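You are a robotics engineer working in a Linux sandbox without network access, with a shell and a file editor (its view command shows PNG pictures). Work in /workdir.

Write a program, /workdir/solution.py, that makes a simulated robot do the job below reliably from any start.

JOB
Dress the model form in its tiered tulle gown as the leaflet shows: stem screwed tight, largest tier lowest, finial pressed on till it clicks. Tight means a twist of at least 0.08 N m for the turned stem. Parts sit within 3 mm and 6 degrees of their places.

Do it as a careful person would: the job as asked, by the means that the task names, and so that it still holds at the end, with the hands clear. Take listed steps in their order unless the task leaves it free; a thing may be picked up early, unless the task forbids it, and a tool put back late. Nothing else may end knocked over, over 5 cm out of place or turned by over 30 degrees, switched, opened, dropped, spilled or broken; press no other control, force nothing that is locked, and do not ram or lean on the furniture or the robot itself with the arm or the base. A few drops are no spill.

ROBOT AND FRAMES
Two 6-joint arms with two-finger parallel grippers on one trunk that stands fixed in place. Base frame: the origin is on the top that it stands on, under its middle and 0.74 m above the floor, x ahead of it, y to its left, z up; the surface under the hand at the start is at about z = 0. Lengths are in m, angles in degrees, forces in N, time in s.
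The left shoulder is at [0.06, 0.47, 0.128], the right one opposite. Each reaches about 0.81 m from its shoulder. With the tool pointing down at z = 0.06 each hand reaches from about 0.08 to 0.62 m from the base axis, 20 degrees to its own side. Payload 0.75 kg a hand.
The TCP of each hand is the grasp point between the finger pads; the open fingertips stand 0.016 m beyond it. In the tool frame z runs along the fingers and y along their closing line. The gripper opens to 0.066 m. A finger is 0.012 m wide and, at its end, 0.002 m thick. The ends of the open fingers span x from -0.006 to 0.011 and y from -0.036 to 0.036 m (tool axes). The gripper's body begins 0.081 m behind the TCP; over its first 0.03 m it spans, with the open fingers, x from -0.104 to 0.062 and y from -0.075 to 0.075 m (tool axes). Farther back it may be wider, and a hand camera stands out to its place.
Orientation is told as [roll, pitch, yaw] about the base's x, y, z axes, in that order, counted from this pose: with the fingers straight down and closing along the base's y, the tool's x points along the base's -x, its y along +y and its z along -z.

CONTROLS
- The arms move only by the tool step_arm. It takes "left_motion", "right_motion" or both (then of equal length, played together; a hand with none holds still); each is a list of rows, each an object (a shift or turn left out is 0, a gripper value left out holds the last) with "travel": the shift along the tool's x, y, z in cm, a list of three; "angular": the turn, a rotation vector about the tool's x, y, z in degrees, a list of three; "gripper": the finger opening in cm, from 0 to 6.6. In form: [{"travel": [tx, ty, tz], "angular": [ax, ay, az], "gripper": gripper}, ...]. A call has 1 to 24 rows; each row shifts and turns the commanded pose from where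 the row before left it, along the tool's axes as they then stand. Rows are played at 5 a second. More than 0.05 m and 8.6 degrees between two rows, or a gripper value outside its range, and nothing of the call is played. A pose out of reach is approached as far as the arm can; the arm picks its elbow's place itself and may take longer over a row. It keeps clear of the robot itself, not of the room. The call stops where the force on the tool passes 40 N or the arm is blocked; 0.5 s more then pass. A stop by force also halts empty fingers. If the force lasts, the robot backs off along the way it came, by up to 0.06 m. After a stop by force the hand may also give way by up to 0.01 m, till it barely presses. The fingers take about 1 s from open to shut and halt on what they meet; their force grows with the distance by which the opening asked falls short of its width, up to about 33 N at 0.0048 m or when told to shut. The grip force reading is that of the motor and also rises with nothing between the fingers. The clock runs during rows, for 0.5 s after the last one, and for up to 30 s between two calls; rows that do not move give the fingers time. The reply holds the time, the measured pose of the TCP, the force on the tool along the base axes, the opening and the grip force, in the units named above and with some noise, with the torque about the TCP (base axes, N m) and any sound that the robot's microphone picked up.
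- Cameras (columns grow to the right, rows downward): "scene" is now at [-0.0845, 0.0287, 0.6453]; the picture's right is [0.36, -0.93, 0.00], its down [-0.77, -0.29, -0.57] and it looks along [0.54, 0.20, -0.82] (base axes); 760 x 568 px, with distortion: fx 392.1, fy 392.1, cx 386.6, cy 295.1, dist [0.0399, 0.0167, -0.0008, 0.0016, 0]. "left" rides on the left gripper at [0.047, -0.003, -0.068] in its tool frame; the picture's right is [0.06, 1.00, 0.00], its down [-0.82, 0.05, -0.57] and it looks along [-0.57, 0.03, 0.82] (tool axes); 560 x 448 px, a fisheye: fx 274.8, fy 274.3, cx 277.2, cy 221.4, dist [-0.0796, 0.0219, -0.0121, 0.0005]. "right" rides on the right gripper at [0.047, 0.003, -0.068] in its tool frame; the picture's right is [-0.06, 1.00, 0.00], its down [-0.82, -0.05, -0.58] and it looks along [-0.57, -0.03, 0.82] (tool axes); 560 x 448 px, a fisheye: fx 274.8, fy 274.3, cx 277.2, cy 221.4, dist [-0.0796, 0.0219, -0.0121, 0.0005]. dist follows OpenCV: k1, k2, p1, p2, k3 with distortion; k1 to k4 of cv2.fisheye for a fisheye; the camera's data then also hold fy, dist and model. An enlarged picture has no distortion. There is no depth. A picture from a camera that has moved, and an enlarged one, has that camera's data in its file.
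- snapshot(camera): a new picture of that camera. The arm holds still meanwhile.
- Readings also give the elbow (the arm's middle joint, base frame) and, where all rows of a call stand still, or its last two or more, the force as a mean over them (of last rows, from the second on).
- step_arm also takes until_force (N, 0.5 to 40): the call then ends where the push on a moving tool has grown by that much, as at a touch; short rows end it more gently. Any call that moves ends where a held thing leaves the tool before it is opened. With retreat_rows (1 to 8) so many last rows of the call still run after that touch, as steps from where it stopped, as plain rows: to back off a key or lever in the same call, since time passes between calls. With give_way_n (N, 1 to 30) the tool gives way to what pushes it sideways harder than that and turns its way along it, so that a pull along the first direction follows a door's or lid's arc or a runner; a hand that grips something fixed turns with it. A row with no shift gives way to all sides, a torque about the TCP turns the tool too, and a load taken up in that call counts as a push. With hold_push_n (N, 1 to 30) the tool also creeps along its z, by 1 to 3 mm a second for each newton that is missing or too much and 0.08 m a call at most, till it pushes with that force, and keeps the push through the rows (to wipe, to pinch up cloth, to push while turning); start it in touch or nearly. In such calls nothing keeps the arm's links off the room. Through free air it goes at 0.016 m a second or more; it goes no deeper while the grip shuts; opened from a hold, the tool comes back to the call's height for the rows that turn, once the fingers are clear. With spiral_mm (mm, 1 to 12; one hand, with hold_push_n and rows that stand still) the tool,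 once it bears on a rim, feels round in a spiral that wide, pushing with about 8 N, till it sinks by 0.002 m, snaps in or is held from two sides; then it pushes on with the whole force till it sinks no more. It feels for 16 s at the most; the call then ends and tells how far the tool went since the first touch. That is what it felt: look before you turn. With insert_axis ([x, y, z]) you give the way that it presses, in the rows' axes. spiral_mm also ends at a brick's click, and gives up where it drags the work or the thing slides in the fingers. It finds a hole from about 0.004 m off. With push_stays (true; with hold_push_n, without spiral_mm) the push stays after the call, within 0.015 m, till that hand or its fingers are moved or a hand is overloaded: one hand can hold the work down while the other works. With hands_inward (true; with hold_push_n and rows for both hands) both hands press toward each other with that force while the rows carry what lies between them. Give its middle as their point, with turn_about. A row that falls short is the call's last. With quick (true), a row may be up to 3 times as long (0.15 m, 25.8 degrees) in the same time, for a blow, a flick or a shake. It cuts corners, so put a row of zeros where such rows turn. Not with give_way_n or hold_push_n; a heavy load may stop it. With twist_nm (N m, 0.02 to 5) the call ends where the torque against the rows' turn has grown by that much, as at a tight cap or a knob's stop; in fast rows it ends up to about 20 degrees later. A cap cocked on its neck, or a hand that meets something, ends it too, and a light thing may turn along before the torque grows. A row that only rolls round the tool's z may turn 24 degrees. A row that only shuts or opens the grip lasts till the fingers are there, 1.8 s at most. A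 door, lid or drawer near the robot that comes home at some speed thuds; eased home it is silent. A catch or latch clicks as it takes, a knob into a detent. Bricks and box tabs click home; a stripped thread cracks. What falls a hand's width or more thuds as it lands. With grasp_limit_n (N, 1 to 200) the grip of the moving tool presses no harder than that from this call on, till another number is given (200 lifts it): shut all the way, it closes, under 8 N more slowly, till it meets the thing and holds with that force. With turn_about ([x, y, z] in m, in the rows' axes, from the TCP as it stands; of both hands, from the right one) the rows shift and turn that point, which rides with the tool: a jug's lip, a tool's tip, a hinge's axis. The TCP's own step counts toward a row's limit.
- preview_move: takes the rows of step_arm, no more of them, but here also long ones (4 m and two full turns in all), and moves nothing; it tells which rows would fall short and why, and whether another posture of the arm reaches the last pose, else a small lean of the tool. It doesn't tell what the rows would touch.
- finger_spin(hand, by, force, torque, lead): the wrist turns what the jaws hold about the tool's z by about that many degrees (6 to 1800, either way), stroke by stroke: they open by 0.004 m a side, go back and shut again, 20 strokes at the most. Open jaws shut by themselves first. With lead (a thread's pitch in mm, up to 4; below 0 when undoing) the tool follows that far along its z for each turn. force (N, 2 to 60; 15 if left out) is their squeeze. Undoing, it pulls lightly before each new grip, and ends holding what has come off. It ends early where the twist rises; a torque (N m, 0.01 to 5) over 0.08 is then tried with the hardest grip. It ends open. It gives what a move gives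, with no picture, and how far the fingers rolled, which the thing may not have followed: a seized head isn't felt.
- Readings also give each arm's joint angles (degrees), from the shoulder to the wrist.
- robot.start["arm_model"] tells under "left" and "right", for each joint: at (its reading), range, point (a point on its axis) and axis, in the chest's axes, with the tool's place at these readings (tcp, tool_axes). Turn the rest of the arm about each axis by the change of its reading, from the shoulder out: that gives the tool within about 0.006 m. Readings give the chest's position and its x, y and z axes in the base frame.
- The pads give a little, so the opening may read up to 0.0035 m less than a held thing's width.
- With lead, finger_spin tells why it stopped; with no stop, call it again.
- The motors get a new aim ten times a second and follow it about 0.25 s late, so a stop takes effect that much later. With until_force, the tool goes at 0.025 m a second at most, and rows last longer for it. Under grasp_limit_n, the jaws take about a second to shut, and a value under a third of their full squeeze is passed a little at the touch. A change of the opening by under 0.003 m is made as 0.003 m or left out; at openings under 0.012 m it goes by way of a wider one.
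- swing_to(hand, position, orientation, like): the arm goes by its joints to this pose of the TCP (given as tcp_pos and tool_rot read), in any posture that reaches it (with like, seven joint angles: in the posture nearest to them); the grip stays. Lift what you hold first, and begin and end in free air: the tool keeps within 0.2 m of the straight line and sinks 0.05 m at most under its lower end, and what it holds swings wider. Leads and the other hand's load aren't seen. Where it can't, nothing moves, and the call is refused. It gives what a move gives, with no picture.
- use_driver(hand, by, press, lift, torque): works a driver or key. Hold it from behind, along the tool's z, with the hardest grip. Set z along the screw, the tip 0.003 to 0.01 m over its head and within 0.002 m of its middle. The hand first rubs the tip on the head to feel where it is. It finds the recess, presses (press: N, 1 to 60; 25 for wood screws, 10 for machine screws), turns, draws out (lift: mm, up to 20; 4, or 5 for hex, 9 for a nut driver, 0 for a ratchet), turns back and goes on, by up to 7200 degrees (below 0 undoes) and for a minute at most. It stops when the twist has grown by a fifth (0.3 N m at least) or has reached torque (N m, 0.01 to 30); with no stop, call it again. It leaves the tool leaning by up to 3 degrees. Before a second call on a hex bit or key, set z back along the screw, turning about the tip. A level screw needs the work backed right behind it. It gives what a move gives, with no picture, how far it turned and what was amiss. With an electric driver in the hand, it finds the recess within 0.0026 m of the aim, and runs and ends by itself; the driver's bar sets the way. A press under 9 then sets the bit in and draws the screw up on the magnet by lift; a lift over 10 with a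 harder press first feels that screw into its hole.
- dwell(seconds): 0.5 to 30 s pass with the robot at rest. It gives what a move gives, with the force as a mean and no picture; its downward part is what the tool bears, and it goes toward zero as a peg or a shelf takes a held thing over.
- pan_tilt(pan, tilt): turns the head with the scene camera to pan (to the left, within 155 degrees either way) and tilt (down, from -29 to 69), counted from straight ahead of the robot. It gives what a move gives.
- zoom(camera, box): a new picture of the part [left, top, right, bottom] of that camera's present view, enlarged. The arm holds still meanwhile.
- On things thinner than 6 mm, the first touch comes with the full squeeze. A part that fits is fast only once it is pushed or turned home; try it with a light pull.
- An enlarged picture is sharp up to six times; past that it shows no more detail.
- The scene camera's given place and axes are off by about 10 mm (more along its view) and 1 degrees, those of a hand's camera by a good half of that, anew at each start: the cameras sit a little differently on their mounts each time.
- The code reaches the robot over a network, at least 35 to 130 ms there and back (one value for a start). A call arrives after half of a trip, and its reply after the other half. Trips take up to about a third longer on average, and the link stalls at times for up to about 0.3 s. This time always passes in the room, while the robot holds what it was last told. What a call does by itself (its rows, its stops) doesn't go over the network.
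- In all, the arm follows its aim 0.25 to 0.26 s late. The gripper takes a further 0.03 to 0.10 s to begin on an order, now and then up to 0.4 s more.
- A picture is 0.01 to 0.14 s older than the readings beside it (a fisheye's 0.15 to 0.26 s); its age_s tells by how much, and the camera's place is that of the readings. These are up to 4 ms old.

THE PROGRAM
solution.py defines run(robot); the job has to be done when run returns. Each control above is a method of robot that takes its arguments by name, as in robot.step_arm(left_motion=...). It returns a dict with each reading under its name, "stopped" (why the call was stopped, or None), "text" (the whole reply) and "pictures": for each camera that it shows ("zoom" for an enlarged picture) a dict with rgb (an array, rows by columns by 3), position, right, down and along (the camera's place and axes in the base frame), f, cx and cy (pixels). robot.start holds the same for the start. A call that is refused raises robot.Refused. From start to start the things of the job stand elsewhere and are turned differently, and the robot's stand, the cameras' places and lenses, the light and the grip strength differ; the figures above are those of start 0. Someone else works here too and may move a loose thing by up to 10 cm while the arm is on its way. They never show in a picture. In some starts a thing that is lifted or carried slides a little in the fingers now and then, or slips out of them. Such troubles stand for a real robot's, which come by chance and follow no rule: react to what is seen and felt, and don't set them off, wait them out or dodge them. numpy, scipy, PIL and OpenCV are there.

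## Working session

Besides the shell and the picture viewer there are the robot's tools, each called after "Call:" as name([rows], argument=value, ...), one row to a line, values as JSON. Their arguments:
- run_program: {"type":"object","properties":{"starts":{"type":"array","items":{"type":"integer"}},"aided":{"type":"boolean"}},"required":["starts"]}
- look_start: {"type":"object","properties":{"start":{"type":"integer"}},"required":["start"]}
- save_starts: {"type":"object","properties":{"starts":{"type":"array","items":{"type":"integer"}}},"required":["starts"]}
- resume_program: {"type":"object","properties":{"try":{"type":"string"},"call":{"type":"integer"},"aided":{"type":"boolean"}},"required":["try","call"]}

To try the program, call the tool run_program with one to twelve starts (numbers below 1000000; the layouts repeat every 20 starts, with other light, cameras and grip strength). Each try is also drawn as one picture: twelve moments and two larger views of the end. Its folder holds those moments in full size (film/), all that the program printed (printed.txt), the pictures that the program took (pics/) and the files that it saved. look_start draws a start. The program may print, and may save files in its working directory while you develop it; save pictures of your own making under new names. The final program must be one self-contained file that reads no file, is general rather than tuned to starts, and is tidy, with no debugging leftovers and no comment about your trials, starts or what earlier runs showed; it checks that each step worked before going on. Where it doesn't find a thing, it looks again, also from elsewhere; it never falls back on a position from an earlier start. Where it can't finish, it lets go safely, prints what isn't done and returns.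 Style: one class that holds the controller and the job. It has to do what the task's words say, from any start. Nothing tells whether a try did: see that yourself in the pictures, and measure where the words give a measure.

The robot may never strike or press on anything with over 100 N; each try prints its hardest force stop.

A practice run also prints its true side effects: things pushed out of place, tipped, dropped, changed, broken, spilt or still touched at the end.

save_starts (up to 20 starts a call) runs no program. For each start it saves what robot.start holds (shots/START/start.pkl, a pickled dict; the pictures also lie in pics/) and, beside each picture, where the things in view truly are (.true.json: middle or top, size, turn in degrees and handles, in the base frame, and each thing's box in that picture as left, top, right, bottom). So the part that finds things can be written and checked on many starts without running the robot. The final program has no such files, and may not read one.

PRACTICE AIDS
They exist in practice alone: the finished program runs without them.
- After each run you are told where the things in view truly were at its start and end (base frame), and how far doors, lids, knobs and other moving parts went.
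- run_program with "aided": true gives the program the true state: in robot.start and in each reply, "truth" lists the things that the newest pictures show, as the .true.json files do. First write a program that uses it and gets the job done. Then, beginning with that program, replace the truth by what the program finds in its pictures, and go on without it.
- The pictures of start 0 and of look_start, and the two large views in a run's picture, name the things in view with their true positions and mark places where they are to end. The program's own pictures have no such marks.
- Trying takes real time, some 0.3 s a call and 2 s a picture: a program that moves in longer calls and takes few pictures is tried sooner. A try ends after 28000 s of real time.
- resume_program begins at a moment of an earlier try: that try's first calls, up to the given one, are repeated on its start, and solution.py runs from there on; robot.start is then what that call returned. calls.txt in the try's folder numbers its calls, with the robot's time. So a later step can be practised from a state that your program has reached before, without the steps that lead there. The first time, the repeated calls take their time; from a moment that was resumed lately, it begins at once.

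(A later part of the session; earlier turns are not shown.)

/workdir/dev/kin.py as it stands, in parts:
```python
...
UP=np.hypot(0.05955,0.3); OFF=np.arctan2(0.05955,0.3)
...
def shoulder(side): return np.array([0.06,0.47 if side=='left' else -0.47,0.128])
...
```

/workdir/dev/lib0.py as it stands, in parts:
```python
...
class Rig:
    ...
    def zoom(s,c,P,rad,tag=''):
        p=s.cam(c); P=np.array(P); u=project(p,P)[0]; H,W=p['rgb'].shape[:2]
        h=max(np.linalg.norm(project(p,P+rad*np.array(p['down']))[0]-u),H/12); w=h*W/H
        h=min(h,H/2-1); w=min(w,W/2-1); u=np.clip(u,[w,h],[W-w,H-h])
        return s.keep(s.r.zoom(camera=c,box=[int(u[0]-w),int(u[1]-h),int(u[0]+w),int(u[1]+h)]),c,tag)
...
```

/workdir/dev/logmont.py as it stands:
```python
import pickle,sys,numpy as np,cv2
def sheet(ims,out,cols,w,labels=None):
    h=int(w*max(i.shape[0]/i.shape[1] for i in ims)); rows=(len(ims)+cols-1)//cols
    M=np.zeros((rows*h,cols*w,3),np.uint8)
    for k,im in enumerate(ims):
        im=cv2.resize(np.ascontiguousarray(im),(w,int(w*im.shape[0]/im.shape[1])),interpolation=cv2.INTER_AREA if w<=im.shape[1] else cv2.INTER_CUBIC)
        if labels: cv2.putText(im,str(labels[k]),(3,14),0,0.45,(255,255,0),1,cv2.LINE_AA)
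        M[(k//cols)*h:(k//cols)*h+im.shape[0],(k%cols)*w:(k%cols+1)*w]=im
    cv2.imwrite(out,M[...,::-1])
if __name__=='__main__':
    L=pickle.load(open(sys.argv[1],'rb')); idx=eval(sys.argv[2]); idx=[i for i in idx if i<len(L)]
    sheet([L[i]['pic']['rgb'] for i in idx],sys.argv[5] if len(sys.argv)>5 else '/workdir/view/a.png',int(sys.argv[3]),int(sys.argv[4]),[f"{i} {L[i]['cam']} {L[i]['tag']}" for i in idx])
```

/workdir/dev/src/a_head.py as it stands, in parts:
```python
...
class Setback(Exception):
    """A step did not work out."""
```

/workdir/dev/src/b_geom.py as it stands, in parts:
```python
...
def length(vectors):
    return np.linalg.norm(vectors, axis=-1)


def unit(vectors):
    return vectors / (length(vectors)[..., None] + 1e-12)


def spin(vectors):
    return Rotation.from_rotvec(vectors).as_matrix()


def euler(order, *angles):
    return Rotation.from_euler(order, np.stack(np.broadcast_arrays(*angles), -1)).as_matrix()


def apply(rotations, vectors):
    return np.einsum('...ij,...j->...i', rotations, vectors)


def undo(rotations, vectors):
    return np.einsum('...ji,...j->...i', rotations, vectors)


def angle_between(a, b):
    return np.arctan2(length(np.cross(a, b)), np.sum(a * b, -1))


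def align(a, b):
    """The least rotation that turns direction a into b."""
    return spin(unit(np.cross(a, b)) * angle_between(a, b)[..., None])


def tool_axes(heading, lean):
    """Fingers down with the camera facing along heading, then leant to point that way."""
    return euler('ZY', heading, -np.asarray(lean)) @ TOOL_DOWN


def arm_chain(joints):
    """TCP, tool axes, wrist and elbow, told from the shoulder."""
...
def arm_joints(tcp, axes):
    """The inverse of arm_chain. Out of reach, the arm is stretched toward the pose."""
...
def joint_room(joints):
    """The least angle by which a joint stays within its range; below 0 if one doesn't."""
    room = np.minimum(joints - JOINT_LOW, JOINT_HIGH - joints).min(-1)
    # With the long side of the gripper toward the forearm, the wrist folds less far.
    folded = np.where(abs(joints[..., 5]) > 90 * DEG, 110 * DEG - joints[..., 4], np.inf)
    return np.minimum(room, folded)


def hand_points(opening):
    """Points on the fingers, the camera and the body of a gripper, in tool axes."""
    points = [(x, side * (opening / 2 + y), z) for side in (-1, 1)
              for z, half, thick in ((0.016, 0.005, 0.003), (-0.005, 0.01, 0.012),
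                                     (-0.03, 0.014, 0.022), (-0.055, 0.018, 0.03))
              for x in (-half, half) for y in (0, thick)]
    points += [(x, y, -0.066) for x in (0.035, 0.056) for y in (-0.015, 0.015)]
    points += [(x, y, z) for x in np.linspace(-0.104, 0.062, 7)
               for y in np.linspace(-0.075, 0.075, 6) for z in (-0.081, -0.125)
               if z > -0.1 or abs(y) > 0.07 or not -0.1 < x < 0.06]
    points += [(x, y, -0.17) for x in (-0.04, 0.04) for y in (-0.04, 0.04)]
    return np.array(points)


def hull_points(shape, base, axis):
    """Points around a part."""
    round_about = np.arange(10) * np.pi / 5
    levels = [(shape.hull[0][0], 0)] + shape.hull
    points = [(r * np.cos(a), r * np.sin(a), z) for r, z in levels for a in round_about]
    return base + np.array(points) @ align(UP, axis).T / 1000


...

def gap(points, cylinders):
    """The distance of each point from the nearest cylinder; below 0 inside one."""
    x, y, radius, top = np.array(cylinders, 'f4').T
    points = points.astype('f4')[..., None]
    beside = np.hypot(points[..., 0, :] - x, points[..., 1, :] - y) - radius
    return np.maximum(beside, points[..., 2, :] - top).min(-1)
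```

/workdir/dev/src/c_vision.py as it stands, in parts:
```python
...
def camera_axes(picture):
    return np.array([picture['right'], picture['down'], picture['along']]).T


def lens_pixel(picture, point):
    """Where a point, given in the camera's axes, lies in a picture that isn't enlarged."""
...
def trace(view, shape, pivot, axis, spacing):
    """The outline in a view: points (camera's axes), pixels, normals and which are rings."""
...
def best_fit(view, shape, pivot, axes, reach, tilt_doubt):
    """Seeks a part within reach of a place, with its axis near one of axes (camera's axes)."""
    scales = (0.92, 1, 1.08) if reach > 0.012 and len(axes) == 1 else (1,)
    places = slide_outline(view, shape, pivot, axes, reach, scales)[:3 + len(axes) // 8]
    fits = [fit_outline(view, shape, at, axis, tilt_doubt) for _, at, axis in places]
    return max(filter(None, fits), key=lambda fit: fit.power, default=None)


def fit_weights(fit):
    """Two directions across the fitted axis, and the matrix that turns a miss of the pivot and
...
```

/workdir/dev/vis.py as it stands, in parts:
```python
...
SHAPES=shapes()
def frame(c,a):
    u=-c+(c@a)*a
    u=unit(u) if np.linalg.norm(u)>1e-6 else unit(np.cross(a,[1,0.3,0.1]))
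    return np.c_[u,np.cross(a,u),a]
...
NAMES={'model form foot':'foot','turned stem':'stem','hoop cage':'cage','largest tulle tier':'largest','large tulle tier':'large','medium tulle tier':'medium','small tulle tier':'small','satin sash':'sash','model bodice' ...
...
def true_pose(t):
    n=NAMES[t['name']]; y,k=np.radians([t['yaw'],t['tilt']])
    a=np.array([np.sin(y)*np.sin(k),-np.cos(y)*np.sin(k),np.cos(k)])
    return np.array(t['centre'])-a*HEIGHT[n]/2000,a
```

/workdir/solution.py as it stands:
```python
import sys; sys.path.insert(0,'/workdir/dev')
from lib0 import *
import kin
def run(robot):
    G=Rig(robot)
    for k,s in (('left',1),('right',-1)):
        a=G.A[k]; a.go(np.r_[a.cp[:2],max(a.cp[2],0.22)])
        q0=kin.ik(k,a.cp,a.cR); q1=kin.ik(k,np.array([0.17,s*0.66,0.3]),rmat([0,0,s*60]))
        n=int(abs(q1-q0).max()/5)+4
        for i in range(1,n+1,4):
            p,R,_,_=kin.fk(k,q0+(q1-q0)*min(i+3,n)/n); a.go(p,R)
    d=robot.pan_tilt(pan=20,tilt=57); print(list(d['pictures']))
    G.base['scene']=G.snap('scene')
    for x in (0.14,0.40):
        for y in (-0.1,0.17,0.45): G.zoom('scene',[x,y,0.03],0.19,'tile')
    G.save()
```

```bash
cd /workdir; cat > dev/src/e_ctrl.py <<'EOF'
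class Dresser:
    """The controller of both arms and the job that it does."""

    def __init__(self, robot):
        self.robot = robot
        self.arms = {side: Record(side=side, sag=np.zeros(6), load=None, calibrated=False)
                     for side in SHOULDER}
        self.read(robot.start)
        self.lenses = dict(robot.start['pictures'])
        for side, arm in self.arms.items():
            arm.aim = arm.joints
            tcp, axes, _, _ = arm_chain(arm.joints)
            arm.camera_place = undo(axes, self.lenses[side]['position'] - SHOULDER[side] - tcp)
            arm.camera_axes = axes.T @ camera_axes(self.lenses[side])
        self.errors = {camera: np.zeros(18) for camera in DOUBT}
        self.sightings, self.marks, self.tower, self.area = [], [], [], None
        self.parts = {name: Record(name=name, shape=shape, pivot=None, axis=UP, mark=None, fit=None)
                      for name, shape in SHAPES.items()}

    # ------------------------------------------------------------------------------ readings
    def read(self, reply):
        for side, arm in self.arms.items():
            axes = euler('xyz', *np.radians(reply[side + '_tool_rot'])) @ TOOL_DOWN
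            arm.joints = arm_joints(reply[side + '_tcp_pos'] - SHOULDER[side], axes)
            arm.width = reply[side + '_grip_width']
        return reply

    def tool_pose(self, side, joints=None, errors=None):
        """Where a tool truly is at these readings, or now."""
        joints = self.arms[side].joints if joints is None else joints
        errors = self.errors[side] if errors is None else errors
        tcp, axes, _, _ = arm_chain(joints + errors[:6])
        tilt = spin(errors[9:12])
        return SHOULDER[side] + errors[6:9] + apply(tilt, tcp), tilt @ axes

    def joints_for(self, side, tcp, axes):
        """The readings at which a tool truly has this pose."""
        errors = self.errors[side]
        tilt = spin(errors[9:12])
        from_shoulder = undo(tilt, tcp - SHOULDER[side] - errors[6:9])
        return arm_joints(from_shoulder, tilt.T @ axes) - errors[:6]

    def camera_reading(self, camera, picture):
        """Six numbers that tell where the robot takes a camera to be."""
        place, axes = np.array(picture['position']), camera_axes(picture)
        if camera == 'scene':
            return np.r_[place, Rotation.from_matrix(axes).as_rotvec()]
        arm = self.arms[camera]
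        tool = axes @ arm.camera_axes.T
        return arm_joints(place - tool @ arm.camera_place - SHOULDER[camera], tool)

    def camera_pose(self, camera, reading=None, errors=None):
        """Where a camera truly is at a reading, or now."""
        errors = self.errors[camera] if errors is None else errors
        if camera == 'scene':
            if reading is None:
                reading = self.camera_reading(camera, self.lenses[camera])
            place, axes = reading[..., :3], spin(reading[..., 3:])
        else:
            arm = self.arms[camera]
            tcp, tool = self.tool_pose(camera, reading, errors)
            place, axes = tcp + tool @ arm.camera_place, tool @ arm.camera_axes
        return place + axes @ errors[12:15], axes @ spin(errors[15:])

    # ------------------------------------------------------------------------------ calibration
    def misfit(self, camera, seen, errors, marks):
        """By how many standard deviations a camera's sightings miss their upright landmarks."""
        place, axes = self.camera_pose(camera, seen.reading, errors)
        miss = undo(axes, marks - place) - seen.pivot
        tilt = undo(seen.across, np.cross(seen.axis, axes[:, 2]))
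        return apply(seen.weights, np.c_[miss, tilt])

    def calibrate(self):
        """Finds the robot's errors and the landmarks' places that best explain all sightings."""
        first_mark = 18 * len(DOUBT)
        doubt = np.concatenate([DOUBT[camera] * DOUBT_UNITS + 1e-7 for camera in DOUBT]
                               + [[1, 1, mark.doubt] for mark in self.marks])
        state = np.concatenate(list(self.errors.values()) + [mark.place for mark in self.marks])
        expected = np.r_[np.zeros(first_mark), state[first_mark:]]
        expected[first_mark + 2::3] = [mark.height for mark in self.marks]
        groups = []
        for index, camera in enumerate(DOUBT):
            fits = [vars(fit) for fit in self.sightings if fit.camera == camera]
            if fits:
                keys = ('reading', 'pivot', 'axis', 'across', 'weights', 'mark')
                seen = Record(**{key: np.array([fit[key] for fit in fits]) for key in keys})
                own = np.tile(18 * index + np.arange(18), (len(fits), 1))
                columns = np.c_[own, first_mark + 3 * seen.mark[:, None] + [0, 1, 2]]
                groups.append((camera, seen, columns))
        for tolerance in (1e5, 1e3, 100, 15, 15):
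            normal, pull = np.diag(doubt ** -2.0), (expected - state) / doubt ** 2
            for camera, seen, columns in groups:
                nudged = state[columns] + np.vstack([np.zeros(21), 1e-6 * np.eye(21)])[:, None]
                misses = np.array([self.misfit(camera, seen, x[0, :18], x[:, 18:]) for x in nudged])
                slopes = np.moveaxis(misses[1:] - misses[0], 0, 1) / 1e-6
                trust = 1 / (1 + np.sum(misses[0] ** 2, 1) / tolerance)
                for at, slope, miss, weight in zip(columns, slopes, misses[0], trust):
                    normal[np.ix_(at, at)] += weight * slope @ slope.T
                    pull[at] -= weight * slope @ miss
            state = state + np.linalg.solve(normal, pull)
        self.errors = dict(zip(DOUBT, state[:first_mark].reshape(-1, 18)))
        for mark, place in zip(self.marks, state[first_mark:].reshape(-1, 3)):
            mark.place = place
        for part in self.parts.values():
            if part.mark is not None:
                part.pivot, part.axis = self.marks[part.mark].place, UP
            elif part.fit is not None:
                part.pivot, part.axis = self.resting_pose(part.shape, part.fit)

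    def seen_pose(self, fit):
        """The pivot and axis of a fitted outline in the base frame."""
        place, axes = self.camera_pose(fit.camera, fit.reading)
        return place + axes @ fit.pivot, axes @ fit.axis

    def resting_pose(self, shape, fit):
        """The same for a part on the table, which tells the head camera its distance."""
        pivot, axis = self.seen_pose(fit)
        if fit.camera != 'scene':
            return pivot, axis
        eye, _ = self.camera_pose(fit.camera, fit.reading)
        lowest = hull_points(shape, pivot, axis)[:, 2].min()
        return pivot + (pivot - eye) * lowest / (eye[2] - pivot[2]), axis

    def note(self, part, fit):
        """Takes over where a part was seen. An upright one also serves as a landmark."""
        pivot, axis = self.seen_pose(fit)
        part.fit = fit
        if axis[2] < np.cos(15 * DEG):
            part.mark = None
        else:
            if part.mark is None:
                part.mark = len(self.marks)
                raised = part in self.tower[1:]
                self.marks.append(Record(place=pivot, doubt=0.01 if raised else 0.0002,
                                         height=pivot[2] if raised else part.shape.pivot / 1000))
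            fit.mark = part.mark
            fit.across, fit.weights = fit_weights(fit)
            self.sightings.append(fit)
        self.calibrate()

    # ------------------------------------------------------------------------------ looking
    def view(self, camera, point, radius):
        """An enlarged picture of a ball, or None if that camera doesn't see it."""
        place, axes = self.camera_pose(camera)
        lens, local = self.lenses[camera], undo(axes, point - place)
        size = np.array(lens['rgb'].shape[1::-1])
        middle = lens_pixel(lens, local)
        if local[2] < 0.03 or (middle < 15).any() or (middle > size - 15).any():
            return None
        across = align(UP, unit(local))[:, :2].T * radius
        half = np.max([abs(lens_pixel(lens, local + way) - middle) for way in across], 0)
        half = size * np.clip((half / size).max(), 1 / 12, 0.49)
        middle = np.clip(middle, half, size - half)
        box = np.r_[middle - half, middle + half].astype(int).tolist()
        picture = self.robot.zoom(camera=camera, box=box)['pictures']['zoom']
        rgb = picture['rgb']
        return Record(camera=camera, reading=self.camera_reading(camera, picture), f=picture['f'],
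                      centre=np.array([picture['cx'], picture['cy']]), rgb=rgb, blurred={},
                      size=np.array(rgb.shape[1::-1]), tone=np.log(rgb.astype('f4') + 25))

    def fit_in(self, view, shape, pivot, axes, reach, tilt_doubt):
        """Seeks a part in a view, within reach of a place and with its axis near one of axes."""
        place, turn = self.camera_pose(view.camera, view.reading)
        fit = best_fit(view, shape, undo(turn, pivot - place), undo(turn, np.array(axes)),
                       reach, tilt_doubt)
        if fit:
            fit.camera, fit.reading = view.camera, view.reading
        return fit

    def sight(self, camera, shape, pivot, axis, reach=0.008, tilt_doubt=0.05):
        """Measures a part that should be near a pose. None if it isn't there."""
        for search in [reach] + [0.005] * (reach > 0.025):
            view = self.view(camera, pivot, shape.ball / 1000 + search)
            fit = view and self.fit_in(view, shape, pivot, [axis], search, tilt_doubt)
            if not fit or fit.power < 0.27:
                return None
            pivot, axis = self.seen_pose(fit)
        return fit if fit.power > 0.33 else None

    # ------------------------------------------------------------------------------ room
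    def obstacles(self, but=()):
        """Cylinders around the robot's body and the parts that stand about."""
        held = [arm.load.part for arm in self.arms.values() if arm.load]
        cylinders = list(BODY)
        for part in self.parts.values():
            if part.pivot is not None and part.name not in [other.name for other in [*held, *but]]:
                cylinders += hull_cylinders(part.shape, part.pivot, part.axis)
        return cylinders

    def outside(self, points):
        """How far points lie outside the area that the parts covered at first."""
        sides = self.area.equations
        return (points[..., :2] @ sides[:, :2].T + sides[:, 2]).max(-1)

    def clearance(self, side, joints, points, cylinders):
        """For each posture, how near the arm and these points (tool axes) come to anything.
        Outside the parts' area low things may stand, and behind it tall ones."""
        tcp, axes = self.tool_pose(side, joints)
        _, _, wrist, elbow = arm_chain(joints)
        hand = tcp[:, None] + np.einsum('nij,pj->npi', axes, points)
        links = [elbow * share for share in (0.5, 0.75)]
        links += [elbow + (wrist - elbow) * share for share in np.linspace(0, 1, 7)]
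        links = SHOULDER[side] + np.stack(links, 1)
        x, z = hand[..., 0], hand[..., 2]
        room = [gap(hand, cylinders), np.where(points[:, 2] < -0.02, z, z + 0.02)]
        if self.area:
            room += [np.maximum(0.04 - self.outside(hand), z - 0.055),
                     np.maximum(self.area.max_bound[0] + 0.025 + 0.2 * z - x, z - 0.3)]
        return np.minimum(np.min(room, (0, 2)), gap(links, cylinders).min(1) - 0.04)

    # ------------------------------------------------------------------------------ moving
    def play(self, arm, path, grip=None, rest=0, pace=1.0, **options):
        """Commands a path of joint angles. Gives the last reply; a stop raises a Setback."""
        knots = np.array([arm.aim, *path])
        fine = np.vstack([np.linspace(a, b, 8, endpoint=False) for a, b in zip(knots, knots[1:])]
                         + [knots[-1:]])
        shifts, turns = pose_steps(fine)
        effort = np.r_[0, np.cumsum(np.maximum(length(shifts) / 0.035, length(turns) / 7.5))]
        stops = np.linspace(0, effort[-1], int(effort[-1] / pace) + 2)
        aims = np.stack([np.interp(stops, effort, joint) for joint in fine.T], 1)
        rows = [{'travel': (100 * shift).tolist(), 'angular': turn.tolist()}
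                for shift, turn in zip(*pose_steps(aims))] + [{'travel': [0, 0, 0]}] * rest
        if grip is not None:
            rows[0]['gripper'] = 100 * grip
        for first in range(0, len(rows), 24):
            motion = {arm.side + '_motion': rows[first:first + 24]}
            reply = self.read(self.robot.step_arm(**motion, **options))
            if reply['stopped'] or 'out of reach' in reply['text']:
                arm.aim = arm.joints
                raise Setback(f"the {arm.side} arm stopped: {reply['stopped'] or 'out of reach'}")
        arm.aim = aims[-1]
        return reply

    @staticmethod
    def friction(joints):
        """By how much each joint trails its command when it moves back and when it moves on."""
        tcp, _, wrist, elbow = arm_chain(joints)
        outward = np.array([np.cos(joints[0]), np.sin(joints[0]), 0])
        load = (0.68 * elbow + 0.65 * wrist + 0.32 * tcp) @ outward
        return (np.array([-0.18, -0.1 - 3.2 * load, -0.35, -0.15, -0.22, -0.18]) * DEG,
                np.array([0.18, 0.45, 0.35, 0.15, 0.22, 0.18]) * DEG)

    def follow(self, arm, path, **options):
        """Moves along a path of joint angles, commanding as far ahead as friction asks for."""
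        lag, before, aims = arm.aim - arm.joints - arm.sag, arm.joints, []
        for last, goal in zip([before, *path], path):
            lag = np.clip(lag + 15 * (goal - last), *self.friction(goal))
            aims.append(goal + arm.sag + lag)
        reply = self.play(arm, aims, **options)
        back, on = self.friction(arm.joints)
        way = path[-1] - (path[-2] if len(path) > 1 else before)
        moved = (abs(arm.joints - before) > 0.15 * DEG) & (abs(way) > 0.1 * DEG)
        lag = arm.aim - arm.joints
        arm.sag = np.where(moved, lag - np.where(way > 0, on, back),
                           np.clip(arm.sag, lag - on, lag - back))
        return reply

    def line(self, arm, tcp, axes):
        """Joint angles along the straight way to a pose."""
        start, start_axes = self.tool_pose(arm.side)
        share = np.linspace(0, 1, int(length(tcp - start) / 0.02) + 2)[1:, None]
        turns = spin(share * Rotation.from_matrix(axes @ start_axes.T).as_rotvec())
        path = self.joints_for(arm.side, start + share * (tcp - start), turns @ start_axes)
        if joint_room(path).min() < -4 * DEG:
            raise Setback(f'the {arm.side} arm does not reach')
        return path

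    def settle(self, arm, tcp, axes, within=0.0006, point=np.zeros(3), tries=7):
        """Brings the tool to a pose, till a point of it (tool axes) is that near to its place."""
        for _ in range(tries):
            now, now_axes = self.tool_pose(arm.side)
            if length((now + now_axes @ point - tcp - axes @ point) * [1, 1, 0.7]) < within:
                break
            self.follow(arm, self.line(arm, tcp, axes), rest=1)

    def shift(self, arm, way, **options):
        tcp, axes = self.tool_pose(arm.side)
        return self.follow(arm, self.line(arm, tcp + way, axes), **options)

    def rise(self, side, joints, level):
        """Joint angles straight up to a level; where the arm runs out, up from the shoulder."""
        tcp, axes = self.tool_pose(side, joints)
        path, straight = [joints], True
        for height in np.arange(0.02, level - tcp[2] + 0.015, 0.02):
            goal = self.joints_for(side, tcp + height * UP, axes)
            straight = straight and joint_room(goal) > -2 * DEG
            path.append(goal if straight else path[-1] - [0, 0.045, 0, 0, 0, 0])
        return np.array(path)

    def travel(self, arm, goal, **options):
        """Goes to a posture: up as far as needed, across, and down."""
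        points = hand_points(max(arm.width, options.get('grip', 0)))
        if arm.load:
            load = arm.load
            points = np.vstack([points, hull_points(load.part.shape, load.pivot, load.axis)])
        cylinders, best = self.obstacles(), None
        wanted = 0.03 if arm.calibrated else 0.06
        for level in np.arange(0.04, 0.47, 0.03):
            up, down = self.rise(arm.side, arm.joints, level), self.rise(arm.side, goal, level)
            count = int(abs(down[-1] - up[-1]).max() / (5 * DEG)) + 8
            across = np.linspace(up[-1], down[-1], count)
            gaps = [self.clearance(arm.side, leg, points, cylinders) for leg in (up, across, down)]
            score = min(gaps[1].min(), *(leg.min() + max(wanted - leg[0], 0) for leg in gaps[::2]))
            if best is None or score > best[0] + 0.002:
                best = score, [*up[1:], *down[::-1]]
            if score > wanted - 0.003:
                break
        if best[0] < 0.005:
            raise Setback(f'the {arm.side} arm finds no free way')
        self.follow(arm, best[1], rest=2, **options)

    def park(self, arm):
        if abs(arm.joints - PARKED[arm.side]).max() > 4 * DEG:
            self.travel(arm, PARKED[arm.side])

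    def use(self, side):
        """Clears the way for one arm."""
        self.park(self.arms['right' if side == 'left' else 'left'])
        return self.arms[side]

    def viewpoints(self, arm, point, distance):
        """Postures with room to spare from which a hand's camera looks at a point."""
        heading, lean = np.meshgrid(np.arange(24) * 15 * DEG, np.array([-15, 0, 15, 30]) * DEG)
        axes = tool_axes(heading.ravel(), lean.ravel())
        tcp = point - distance * unit(axes[..., 2] - 0.2 * axes[..., 0])
        joints = self.joints_for(arm.side, tcp, axes)
        joints = joints[joint_room(joints) > 8 * DEG]
        if len(joints) == 0:
            return joints
        room = self.clearance(arm.side, joints, hand_points(WIDE_OPEN), self.obstacles())
        return joints[room > (0.025 if arm.calibrated else 0.05)]

    def calibrate_arm(self, arm):
        """Looks at the big parts from postures as different as can be."""
        marks = [self.parts[name] for name in ('largest', 'large', 'medium', 'small', 'cage')]
        options = [(part, joints) for part in marks if part.mark is not None
                   for joints in self.viewpoints(arm, part.pivot, 0.1)
                   if abs(joints[5]) < 110 * DEG and abs(joints[3]) < 60 * DEG]
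        seen_from, weights = [], np.array([1.5, 1, 1, 1, 1.5, 0.5])
        while options and len(seen_from) < 6:
            postures = np.array([joints for _, joints in options])
            if seen_from:
                merit = length((postures[:, None] - seen_from) * weights).min(1)
            else:
                merit = -np.array([posture_cost(joints) for joints in postures])
            part, joints = options.pop(merit.argmax())
            self.travel(arm, joints, grip=WIDE_OPEN)
            seen_from.append(joints)
            near = sorted(marks + [self.parts['foot']],
                          key=lambda other: length(other.pivot - part.pivot))
            for other in near[:3]:
                known = len({fit.reading[0] for fit in self.sightings if fit.camera == arm.side})
                reach = (0.06, 0.035, 0.02, 0.012)[min(known, 3)]
                fit = self.sight(arm.side, other.shape, other.pivot, UP, reach, 0.1)
                if fit:
                    self.note(other, fit)
        arm.calibrated = True

EOF
python3 - <<'EOF'
s=open('/workdir/dev/src/b_geom.py').read()
s=s.replace('''def hand_points(opening):''','''def posture_cost(joints):
    """How awkward postures are: a joint near its limit, or the wrist turned far."""
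    cramped = np.maximum(1 - joint_room(joints) / (15 * DEG), 0)
    return 2 * cramped ** 2 + 0.15 * joints[..., 5] ** 2 + 0.3 * joints[..., 3] ** 2


def pose_steps(path):
    """The shifts and turns (degrees) along a path of joint angles, each in the tool's axes."""
    tcp, axes, _, _ = arm_chain(path)
    turns = Rotation.from_matrix(np.swapaxes(axes[:-1], 1, 2) @ axes[1:])
    return undo(axes[:-1], np.diff(tcp, axis=0)), turns.as_rotvec(degrees=True)


def hand_points(opening):''')
i=s.index("def hull_points("); j=s.index("def gap(")
s=s[:i]+'''def on_axis(shape, pivot, axis, height):
    """The point of a part's axis at a height (mm) over its bottom."""
    return pivot + axis * (height - shape.pivot) / 1000


def hull_points(shape, pivot, axis):
    """Points around a part."""
    round_about = np.arange(10) * np.pi / 5
    levels = [(shape.hull[0][0], 0)] + shape.hull
    points = [(r * np.cos(a), r * np.sin(a), z) for r, z in levels for a in round_about]
    return on_axis(shape, pivot, axis, 0) + np.array(points) @ align(UP, axis).T / 1000


def hull_cylinders(shape, pivot, axis):
    """Upright cylinders (x, y, radius, top) that enclose a part."""
    if axis[2] > 0.95:
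        return [(*pivot[:2], r / 1000, on_axis(shape, pivot, UP, z)[2]) for r, z in shape.hull]
    levels = [(shape.hull[0][0], 0)] + shape.hull
    balls = [(on_axis(shape, pivot, axis, z), r / 1000) for r, z in levels]
    return [(*middle[:2], r, middle[2] + r) for middle, r in balls]


'''+s[j:]
s=s.replace('''    return spin(unit(np.cross(a, b)) * angle_between(a, b)[..., None])''','''    about = unit(np.cross(a, b) + np.cross(a, [1e-8, 2e-8, 3e-8]))
    return spin(about * angle_between(a, b)[..., None])''')
open('/workdir/dev/src/b_geom.py','w').write(s)
s=open('/workdir/dev/src/b_geom.py').read()
s=s.replace("return vectors / (length(vectors)[..., None] + 1e-12)","return vectors / np.maximum(length(vectors)[..., None], 1e-15)")
open('/workdir/dev/src/b_geom.py','w').write(s)
EOF
cat > dev/harness.py <<'EOF'


# ================================================================== DEV HARNESS
import pickle, time, sys, os, traceback
sys.path.insert(0, '/workdir/dev')
import vis
np.set_printoptions(precision=4, suppress=True, linewidth=200)
LOGF = None
def log(*a):
    global LOGF
    if LOGF is None: LOGF = open('dev.log', 'a')
    print(*a, file=LOGF, flush=True)
def mm(v): return np.round(np.asarray(v) * 1000, 1)
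class Counted:
    def __init__(s, robot, n=0):
        s.r = robot; s.n = n; s.start = robot.start; s.Refused = robot.Refused; s.truth = {}; s.t = 0; s.last = None
        s.take(robot.start)
    def take(s, d):
        for t in d.get('truth', []) or []:
            if t['name'] in vis.NAMES: s.truth[vis.NAMES[t['name']]] = dict(t, n=s.n)
        if 'time_s' in d: s.t = d['time_s']; s.last = d
    def __getattr__(s, k):
        f = getattr(s.r, k)
        def g(**kw):
            d = f(**kw); s.n += 1; s.take(d)
            extra = [l for l in d['text'].split('\n') if l and not l.startswith(('time_s', 'left_', 'right_', 'chest', 'head pan', 'left joints allow', 'right joints allow', 'stops so far'))]
            if extra and k not in ('zoom', 'snapshot'): log(f'   [{s.n}] {k} NOTE', ' | '.join(extra)[:600])
            return d
        return g
class Dev(Dresser):
    def __init__(self, robot, state=None):
        if state:
            d = pickle.load(open(state, 'rb')); n = d.pop('n'); tr = d.pop('truth'); self.__dict__.update(unpack(d))
            self.robot = Counted(robot, n); self.robot.truth = {**tr, **self.robot.truth}
            if 'left_tcp_pos' in robot.start: self.read(robot.start)
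            for p in self.parts.values(): p.shape = SHAPES[p.name]
        else:
            super().__init__(Counted(robot))
        self.nview = 0
    def say(self, *a): log(f'[{self.robot.n} t={self.robot.t:.0f}]', *a)
    def checkpoint(self, tag):
        d = {k: v for k, v in self.__dict__.items() if k != 'robot'}; d['n'] = self.robot.n; d['truth'] = self.robot.truth
        pickle.dump(d, open(f'state_{self.robot.n}.pkl', 'wb')); self.say('CHECKPOINT', tag)
    def true(self, name):
        t = self.robot.truth.get(name)
        if t is None: return None
        b, a = vis.true_pose(t); return b + a * SHAPES[name].pivot / 1000, a
    def fit_in(self, view, shape, pivot, axes, reach, tilt_doubt):
        t0 = time.process_time(); fit = super().fit_in(view, shape, pivot, axes, reach, tilt_doubt)
        name = [k for k, s in SHAPES.items() if s.label == shape.label][0]
        im = (255 * (view.rgb / 255.) ** 0.7).astype('u1')
        if fit:
            p, a = self.seen_pose(fit)
            self.say(f'  fit {view.camera} {name} reach {reach:.3f} power {fit.power:.2f} at', mm(p), 'moved', mm(p - pivot), f'tilt {np.degrees(angle_between(a, UP)):.1f} dtilt {np.degrees(angle_between(a, np.array(axes)).min()):.1f} dist {fit.pivot[2]:.3f} cpu {time.process_time()-t0:.2f}')
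            for u in trace(view, shape, fit.pivot, fit.axis, 8)[1]: cv2.circle(im, tuple((u * 16).round().astype(int).tolist()), 14, (0, 255, 0), -1, cv2.LINE_AA, 4)
        else: self.say(f'  fit {view.camera} {name} NONE')
        os.makedirs('fits', exist_ok=True)
        cv2.imwrite(f'fits/{self.robot.n:04d}_{view.camera}_{name}.jpg', im[..., ::-1], [1, 88])
        pickle.dump(dict(view=dict(camera=view.camera, reading=view.reading, f=view.f, centre=view.centre, size=view.size), pose=self.camera_pose(view.camera, view.reading), name=name, pivot=pivot, axes=axes, reach=reach, tilt_doubt=tilt_doubt, fit=fit and vars(fit), truth=self.robot.truth.get(name)), open(f'fits/{self.robot.n:04d}_{view.camera}_{name}.pkl', 'wb'))
        return fit
    def show_errors(self):
        for c, e in self.errors.items(): self.say(' errors', c, np.round(e / DOUBT_UNITS, 2))
    def from_truth(self):
        rng = np.random.default_rng(1)
        for name, part in self.parts.items():
            t = self.true(name)
            if t is None: self.say('no truth for', name); continue
            part.pivot, part.axis = t
            if part.axis[2] > 0.99: part.axis = UP
        pts = np.vstack([hull_points(p.shape, p.pivot, p.axis) for p in self.parts.values() if p.pivot is not None])
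        self.area = ConvexHull(pts[:, :2])
        for name in ('foot', 'largest', 'large', 'medium', 'small', 'cage'):
            part = self.parts[name]
            fit = self.sight('scene', part.shape, part.pivot, UP, 0.03)
            if fit: self.note(part, fit)
    def frame_check(self):
        names = [n for n, p in self.parts.items() if p.mark is not None and n in self.robot.truth]
        A = np.array([self.parts[n].pivot for n in names]); B = np.array([self.true(n)[0] for n in names])
        a, b = A[:, :2] - A[:, :2].mean(0), B[:, :2] - B[:, :2].mean(0)
        th = np.arctan2((a[:, 0] * b[:, 1] - a[:, 1] * b[:, 0]).sum(), (a * b).sum()); R = np.array([[np.cos(th), -np.sin(th)], [np.sin(th), np.cos(th)]])
        self.say('frame yaw', np.degrees(th).round(2), 'shift', mm(B.mean(0) - A.mean(0)), dict(zip(names, mm(a @ R.T - b).tolist())))
def unpack(d): return d
EOF
cat > dev/build.sh <<'EOF'
#!/bin/bash
# build.sh [experiment.py]  -> solution.py
cd /workdir
if [ -n "$1" ]; then cat dev/src/[a-y]_*.py dev/harness.py "$1" > solution.py; else cat dev/src/[a-z]_*.py > solution.py; fi
python3 -c "import ast;ast.parse(open('/workdir/solution.py').read())" && wc -l solution.py
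EOF
chmod +x dev/build.sh
cat > dev/x1.py <<'EOF'
def run(robot):
    D = Dev(robot)
    try:
        for s in ('right', 'left'): D.park(D.arms[s])
        D.robot.pan_tilt(pan=20, tilt=57)
        D.lenses['scene'] = D.robot.snapshot(camera='scene')['pictures']['scene']
        D.from_truth(); D.show_errors()
        for s in ('right', 'left'):
            D.calibrate_arm(D.use(s)); D.show_errors(); D.frame_check()
        D.read(D.robot.dwell(seconds=0.5))
        D.checkpoint('calibrated')
    except Exception:
        log(traceback.format_exc()); print(traceback.format_exc()[-600:])
EOF
dev/build.sh dev/x1.py
```

```text
880 solution.py
```

Call:
run_program(starts=[0], aided=true)

```text
start 0: the program ran to its end; ended at 75 s after 69 calls; force stops 0; side effects: none; picture: runs/013_start0/film.png
truly, at the start (base frame, m): model form foot middle [0.288, 0.11, 0.017], turned -93.0 degrees; hoop cage middle [0.185, -0.145, 0.038], turned 103.0 degrees; largest tulle tier middle [0.391, 0.477, 0.056], turned -140.0 degrees; large tulle tier middle [0.442, 0.234, 0.046], turned 90.0 degrees; medium tulle tier middle [0.421, -0.079, 0.04], turned -79.0 degrees; small tulle tier middle [0.444, 0.072, 0.033], turned 84.0 degrees; satin sash middle [0.279, 0.29, 0.014], turned 141.0 degrees; model bodice middle [0.134, 0.168, 0.04], turned 169.0 degrees; neck ruff middle [0.18, 0.36, 0.006], turned 26.0 degrees; pearl choker middle [0.125, 0.066, 0.004], turned -38.0 degrees; turned stem middle [0.263, 0.007, 0.014], turned 19.0 degrees; neck finial middle [0.199, 0.258, 0.01], turned -110.0 degrees; feed block middle [0.445, -0.5, 0.027], turned -90.0 degrees; rubber buffer middle [0.295, -0.418, 0.007], turned -90.0 degrees; thumb nut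 middle [0.445, -0.595, 0.008], turned 90.0 degrees; fluter yoke middle [0.39, -0.325, 0.014], turned -90.0 degrees
truly, at the end (base frame, m): model form foot middle [0.288, 0.11, 0.017], turned -93.0 degrees; hoop cage middle [0.185, -0.145, 0.038], turned 103.0 degrees; largest tulle tier middle [0.391, 0.477, 0.056], turned -140.0 degrees; large tulle tier middle [0.442, 0.234, 0.046], turned 90.0 degrees; medium tulle tier middle [0.492, -0.1, 0.04], turned -81.0 degrees; small tulle tier middle [0.444, 0.072, 0.033], turned 84.0 degrees; satin sash middle [0.279, 0.29, 0.014], turned 141.0 degrees; model bodice middle [0.134, 0.168, 0.04], turned 169.0 degrees; neck ruff middle [0.18, 0.36, 0.006], turned 26.0 degrees; pearl choker middle [0.125, 0.066, 0.004], turned -38.0 degrees; turned stem middle [0.263, 0.007, 0.014], turned 19.0 degrees; neck finial middle [0.199, 0.258, 0.01], turned -110.0 degrees; chalk cartridge middle [0.395, 0.635, 0.022], turned 90.0 degrees; puffer ball middle [0.475, 0.685, 0.025], turned 90.0 degrees; puffer lid middle [0.395, 0.71, 0.015], turned 90.0 degrees; rubber buffer middle [0.295, -0.418, 0.007], turned -90.0 degrees
```

```bash
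cd /workdir; cat runs/013_start0/dev.log | cut -c1-220
```

```text
[5 t=4]   fit scene foot reach 0.030 power 0.58 at [268.9  93.9  31.8] moved [-19.1 -16.1  15.3] tilt 0.3 dtilt 0.3 dist 0.707 cpu 0.06
[6 t=4]   fit scene foot reach 0.005 power 0.47 at [271.6  94.6  27.4] moved [ 2.7  0.7 -4.4] tilt 0.6 dtilt 0.5 dist 0.712 cpu 0.04
[7 t=4]   fit scene largest reach 0.030 power 0.61 at [362.6 460.8 104.5] moved [-28.4 -16.2   6.5] tilt 1.0 dtilt 1.0 dist 0.754 cpu 0.05
[8 t=4]   fit scene largest reach 0.005 power 0.61 at [365.3 463.5 101.1] moved [ 2.7  2.7 -3.4] tilt 0.9 dtilt 0.2 dist 0.758 cpu 0.03
[9 t=4]   fit scene large reach 0.030 power 0.62 at [416.7 219.1  83.2] moved [-25.3 -14.9   5.2] tilt 0.8 dtilt 0.8 dist 0.752 cpu 0.05
[10 t=4]   fit scene large reach 0.005 power 0.62 at [419.8 220.3  79.6] moved [ 3.1  1.2 -3.5] tilt 0.6 dtilt 0.2 dist 0.757 cpu 0.04
[11 t=4]   fit scene medium reach 0.030 power 0.61 at [403.4 -91.8  66.4] moved [-17.6 -12.8   0.9] tilt 0.4 dtilt 0.4 dist 0.700 cpu 0.05
[12 t=4]   fit scene medium reach 0.005 power 0.63 at [402.5 -91.7  67.4] moved [-0.9  0.2  0.9] tilt 0.4 dtilt 0.1 dist 0.699 cpu 0.03
[13 t=4]   fit scene small reach 0.030 power 0.63 at [421.6  59.8  56.9] moved [-22.4 -12.2   5.4] tilt 0.6 dtilt 0.6 dist 0.744 cpu 0.05
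[14 t=4]   fit scene small reach 0.005 power 0.62 at [425.2  60.   52.8] moved [ 3.6  0.2 -4. ] tilt 0.4 dtilt 0.2 dist 0.750 cpu 0.03
[15 t=4]   fit scene cage reach 0.030 power 0.62 at [ 170.5 -160.    59.9] moved [-14.5 -15.   -0.1] tilt 0.2 dtilt 0.2 dist 0.572 cpu 0.05
[16 t=4]   fit scene cage reach 0.005 power 0.61 at [ 171.2 -160.5   58.1] moved [ 0.7 -0.5 -1.8] tilt 0.3 dtilt 0.1 dist 0.573 cpu 0.03
[16 t=4]  errors left [0. 0. 0. 0. 0. 0. 0. 0. 0. 0. 0. 0. 0. 0. 0. 0. 0. 0.]
[16 t=4]  errors right [0. 0. 0. 0. 0. 0. 0. 0. 0. 0. 0. 0. 0. 0. 0. 0. 0. 0.]
[16 t=4]  errors scene [ 0.    0.    0.    0.    0.    0.    0.    0.    0.    0.    0.    0.    0.    4.6  12.6  -0.08 -0.19  0.13]
[18 t=10]   fit right medium reach 0.060 power 0.31 at [404.3 -32.2  85.2] moved [-1.  58.5 20.2] tilt 6.8 dtilt 6.8 dist 0.188 cpu 0.06
[19 t=10]   fit right medium reach 0.005 power 0.21 at [404.2 -31.2  86.9] moved [-0.1  1.   1.6] tilt 9.4 dtilt 4.0 dist 0.187 cpu 0.05
[20 t=10]   fit right small reach 0.060 power 0.57 at [445.   78.8  44.7] moved [17.7 18.3 -6.3] tilt 0.5 dtilt 0.5 dist 0.294 cpu 0.07
[21 t=10]   fit right small reach 0.005 power 0.62 at [445.2  79.3  44.5] moved [ 0.2  0.5 -0.2] tilt 0.3 dtilt 0.3 dist 0.294 cpu 0.04
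[22 t=10]   fit right foot reach 0.035 power 0.56 at [277.5 114.   11.6] moved [-2.   3.4 -4.4] tilt 2.4 dtilt 2.4 dist 0.250 cpu 0.04
[23 t=10]   fit right foot reach 0.005 power 0.61 at [277.  116.6   9.6] moved [-0.6  2.6 -2. ] tilt 2.5 dtilt 1.0 dist 0.253 cpu 0.03
[25 t=14]   fit right cage reach 0.020 power 0.59 at [ 183.7 -145.9   57.4] moved [ 1.1  2.3 -2.6] tilt 0.3 dtilt 0.3 dist 0.197 cpu 0.05
[26 t=14]   fit right medium reach 0.012 power 0.13 at [411.3 -66.9  71.3] moved [-6.2  9.3  6.3] tilt 5.1 dtilt 5.1 dist 0.374 cpu 0.04
[27 t=14]   fit right foot reach 0.012 power 0.10 at [279.8 117.6   7.3] moved [-1.8  6.9 -8.7] tilt 2.3 dtilt 2.3 dist 0.346 cpu 0.04
[30 t=23]   fit right cage reach 0.012 power 0.45 at [ 171.6 -144.7   57.3] moved [-11.3   3.   -2.7] tilt 0.3 dtilt 0.3 dist 0.184 cpu 0.04
[31 t=23]   fit right foot reach 0.012 power 0.56 at [279.1 110.2  15.8] moved [ 1.5  0.7 -0.2] tilt 0.7 dtilt 0.7 dist 0.216 cpu 0.04
[33 t=27]   fit right cage reach 0.012 power 0.56 at [ 177.2 -147.3   59.7] moved [ 0.3  0.6 -0.3] tilt 0.1 dtilt 0.1 dist 0.201 cpu 0.04
[34 t=27]   fit right medium reach 0.012 power 0.13 at [410.2 -74.5  69.4] moved [-1.9  3.7  4.4] tilt 3.2 dtilt 3.2 dist 0.302 cpu 0.04
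[35 t=27]   fit right foot reach 0.012 power 0.35 at [277.1 109.4  17.1] moved [-0.2 -0.2  1.1] tilt 1.1 dtilt 1.1 dist 0.439 cpu 0.03
[37 t=30]   fit right cage reach 0.012 power 0.53 at [ 176.7 -147.5   59. ] moved [ 0.2  0.8 -0.9] tilt 0.4 dtilt 0.4 dist 0.192 cpu 0.04
[38 t=30]   fit right medium reach 0.012 power 0.20 at [426.  -82.9  59.4] moved [14.3 -4.6 -5.6] tilt 3.0 dtilt 3.0 dist 0.245 cpu 0.03
[39 t=30]   fit right foot reach 0.012 power 0.44 at [277.2 109.7  16.1] moved [0.2 0.1 0. ] tilt 0.3 dtilt 0.3 dist 0.326 cpu 0.04
[41 t=34]   fit right cage reach 0.012 power 0.52 at [ 177.  -148.1   59.4] moved [ 0.5  0.2 -0.5] tilt 0.3 dtilt 0.3 dist 0.187 cpu 0.05
[42 t=34]   fit right medium reach 0.012 power 0.15 at [413.1 -86.7  62.8] moved [ 1.3 -8.4 -2.2] tilt 5.2 dtilt 5.2 dist 0.239 cpu 0.03
[43 t=34]   fit right foot reach 0.012 power 0.62 at [276.9 110.6  15.8] moved [-0.1  0.9 -0.3] tilt 0.3 dtilt 0.3 dist 0.204 cpu 0.04
[43 t=34]  errors left [0. 0. 0. 0. 0. 0. 0. 0. 0. 0. 0. 0. 0. 0. 0. 0. 0. 0.]
[43 t=34]  errors right [  0.89  -0.08  -0.12  -0.31   0.27   1.02  -2.08  -4.76   0.26   0.01   0.11   0.    -0.52   0.07 -10.25   0.03  -0.12  -0.06]
[43 t=34]  errors scene [ 0.    0.    0.    0.    0.    0.    0.    0.    0.    0.    0.    0.   -8.47 -3.36 17.11 -0.08 -0.3  -0.01]
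[43 t=34] frame yaw 1.58 shift [22.9 -3.8  0.3] {'foot': [12.1, -6.0], 'cage': [21.9, -11.8], 'largest': [-1.8, -1.0], 'large': [6.6, -0.5], 'medium': [-52.1, 19.7], 'small': [13.4, -0.4]}
[46 t=40]   fit left largest reach 0.060 power 0.53 at [387.5 484.  102.8] moved [11.   4.8  4.7] tilt 3.5 dtilt 3.5 dist 0.174 cpu 0.06
[47 t=40]   fit left largest reach 0.005 power 0.58 at [387.7 484.3 101. ] moved [ 0.2  0.2 -1.8] tilt 4.4 dtilt 1.4 dist 0.175 cpu 0.05
[48 t=40]   fit left large reach 0.035 power 0.48 at [451.7 228.5  78.8] moved [2.7 2.2 0.8] tilt 2.1 dtilt 2.1 dist 0.213 cpu 0.03
[49 t=40]   fit left large reach 0.005 power 0.50 at [452.  228.2  78.5] moved [ 0.3 -0.2 -0.3] tilt 0.7 dtilt 1.6 dist 0.214 cpu 0.03
[50 t=40]   fit left foot reach 0.020 power 0.54 at [292.6 101.7  16.3] moved [-1.5 -3.1  0.2] tilt 0.4 dtilt 0.4 dist 0.210 cpu 0.04
[52 t=45]   fit left large reach 0.012 power 0.60 at [451.8 227.   78.1] moved [ 1.9 -0.4  0.2] tilt 0.2 dtilt 0.2 dist 0.184 cpu 0.05
[55 t=55]   fit left large reach 0.012 power 0.65 at [452.9 227.   78.5] moved [ 2.  -0.5  0.6] tilt 0.1 dtilt 0.1 dist 0.170 cpu 0.04
[56 t=55]   fit left small reach 0.012 power 0.14 at [448.6  71.2  47. ] moved [-3.9  6.8 -4.1] tilt 1.2 dtilt 1.2 dist 0.239 cpu 0.04
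[57 t=55]   fit left foot reach 0.012 power 0.53 at [296.5 105.   16.1] moved [-0.2  0.5 -0.1] tilt 0.7 dtilt 0.7 dist 0.299 cpu 0.03
[60 t=65]   fit left largest reach 0.012 power 0.62 at [404.3 471.9  98.2] moved [-0.7 -0.1  0.1] tilt 0.1 dtilt 0.1 dist 0.176 cpu 0.04
[62 t=71]   fit left large reach 0.012 power 0.60 at [452.3 227.3  78.2] moved [-0.3  0.2  0.3] tilt 0.3 dtilt 0.3 dist 0.183 cpu 0.05
[63 t=71]   fit left small reach 0.012 power 0.14 at [450.2  73.9  42. ] moved [-3.1  9.1 -9. ] tilt 1.8 dtilt 1.8 dist 0.263 cpu 0.04
[64 t=71]   fit left foot reach 0.012 power 0.44 at [297.9 104.5  16.1] moved [ 0.2 -0.2 -0. ] tilt 0.4 dtilt 0.4 dist 0.160 cpu 0.04
[66 t=74]   fit left largest reach 0.012 power 0.60 at [404.7 471.8  98. ] moved [ 0.   0.1 -0.1] tilt 0.3 dtilt 0.3 dist 0.183 cpu 0.04
[67 t=74]   fit left large reach 0.012 power 0.69 at [452.8 228.   77.7] moved [ 0.3  0.6 -0.2] tilt 0.2 dtilt 0.2 dist 0.390 cpu 0.03
[68 t=74]   fit left foot reach 0.012 power 0.30 at [297.5 103.9  16.8] moved [-0.3 -1.1  0.6] tilt 0.5 dtilt 0.5 dist 0.475 cpu 0.04
[68 t=74]  errors left [-0.    0.07 -0.23 -2.24 -3.41  0.93 -0.   -0.   -0.02  0.06 -0.04 -0.   -0.67 -2.6   0.3  -0.07  0.    0.03]
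[68 t=74]  errors right [ -0.29  -0.08  -0.13  -0.31   0.27   1.01   6.63  -4.88   0.26   0.01   0.11  -0.    -0.53   0.06 -10.23   0.03  -0.12  -0.06]
[68 t=74]  errors scene [  0.     0.     0.     0.     0.     0.     0.     0.     0.     0.     0.     0.    -4.97 -18.9   27.72  -0.04   0.41   0.95]
[68 t=74] frame yaw 2.74 shift [2.1 2.5 0.3] {'foot': [12.0, -6.1], 'cage': [21.8, -11.7], 'largest': [-1.9, -1.5], 'large': [6.7, -0.2], 'medium': [-52.0, 19.8], 'small': [13.4, -0.4]}
[69 t=75] CHECKPOINT calibrated
```

```bash
cd /workdir; cat > dev/fm.py <<'EOF'
import sys,glob,cv2,os
from logmont import sheet
run=glob.glob(f'/workdir/runs/{sys.argv[1]}*')[0]; fs=[]
for n in sys.argv[2].split(','):
    fs+=sorted(glob.glob(f'{run}/fits/{int(n):04d}_*.jpg' if n.isdigit() else f'{run}/fits/*{n}*.jpg'))
sheet([cv2.imread(f)[...,::-1] for f in fs],'/workdir/view/a.png',int(sys.argv[3]),int(sys.argv[4]),[os.path.basename(f)[:-4] for f in fs])
EOF
python3 dev/fm.py 013_start0 18,27,56,63,30,68 3 380
```

```text
(no output)
```

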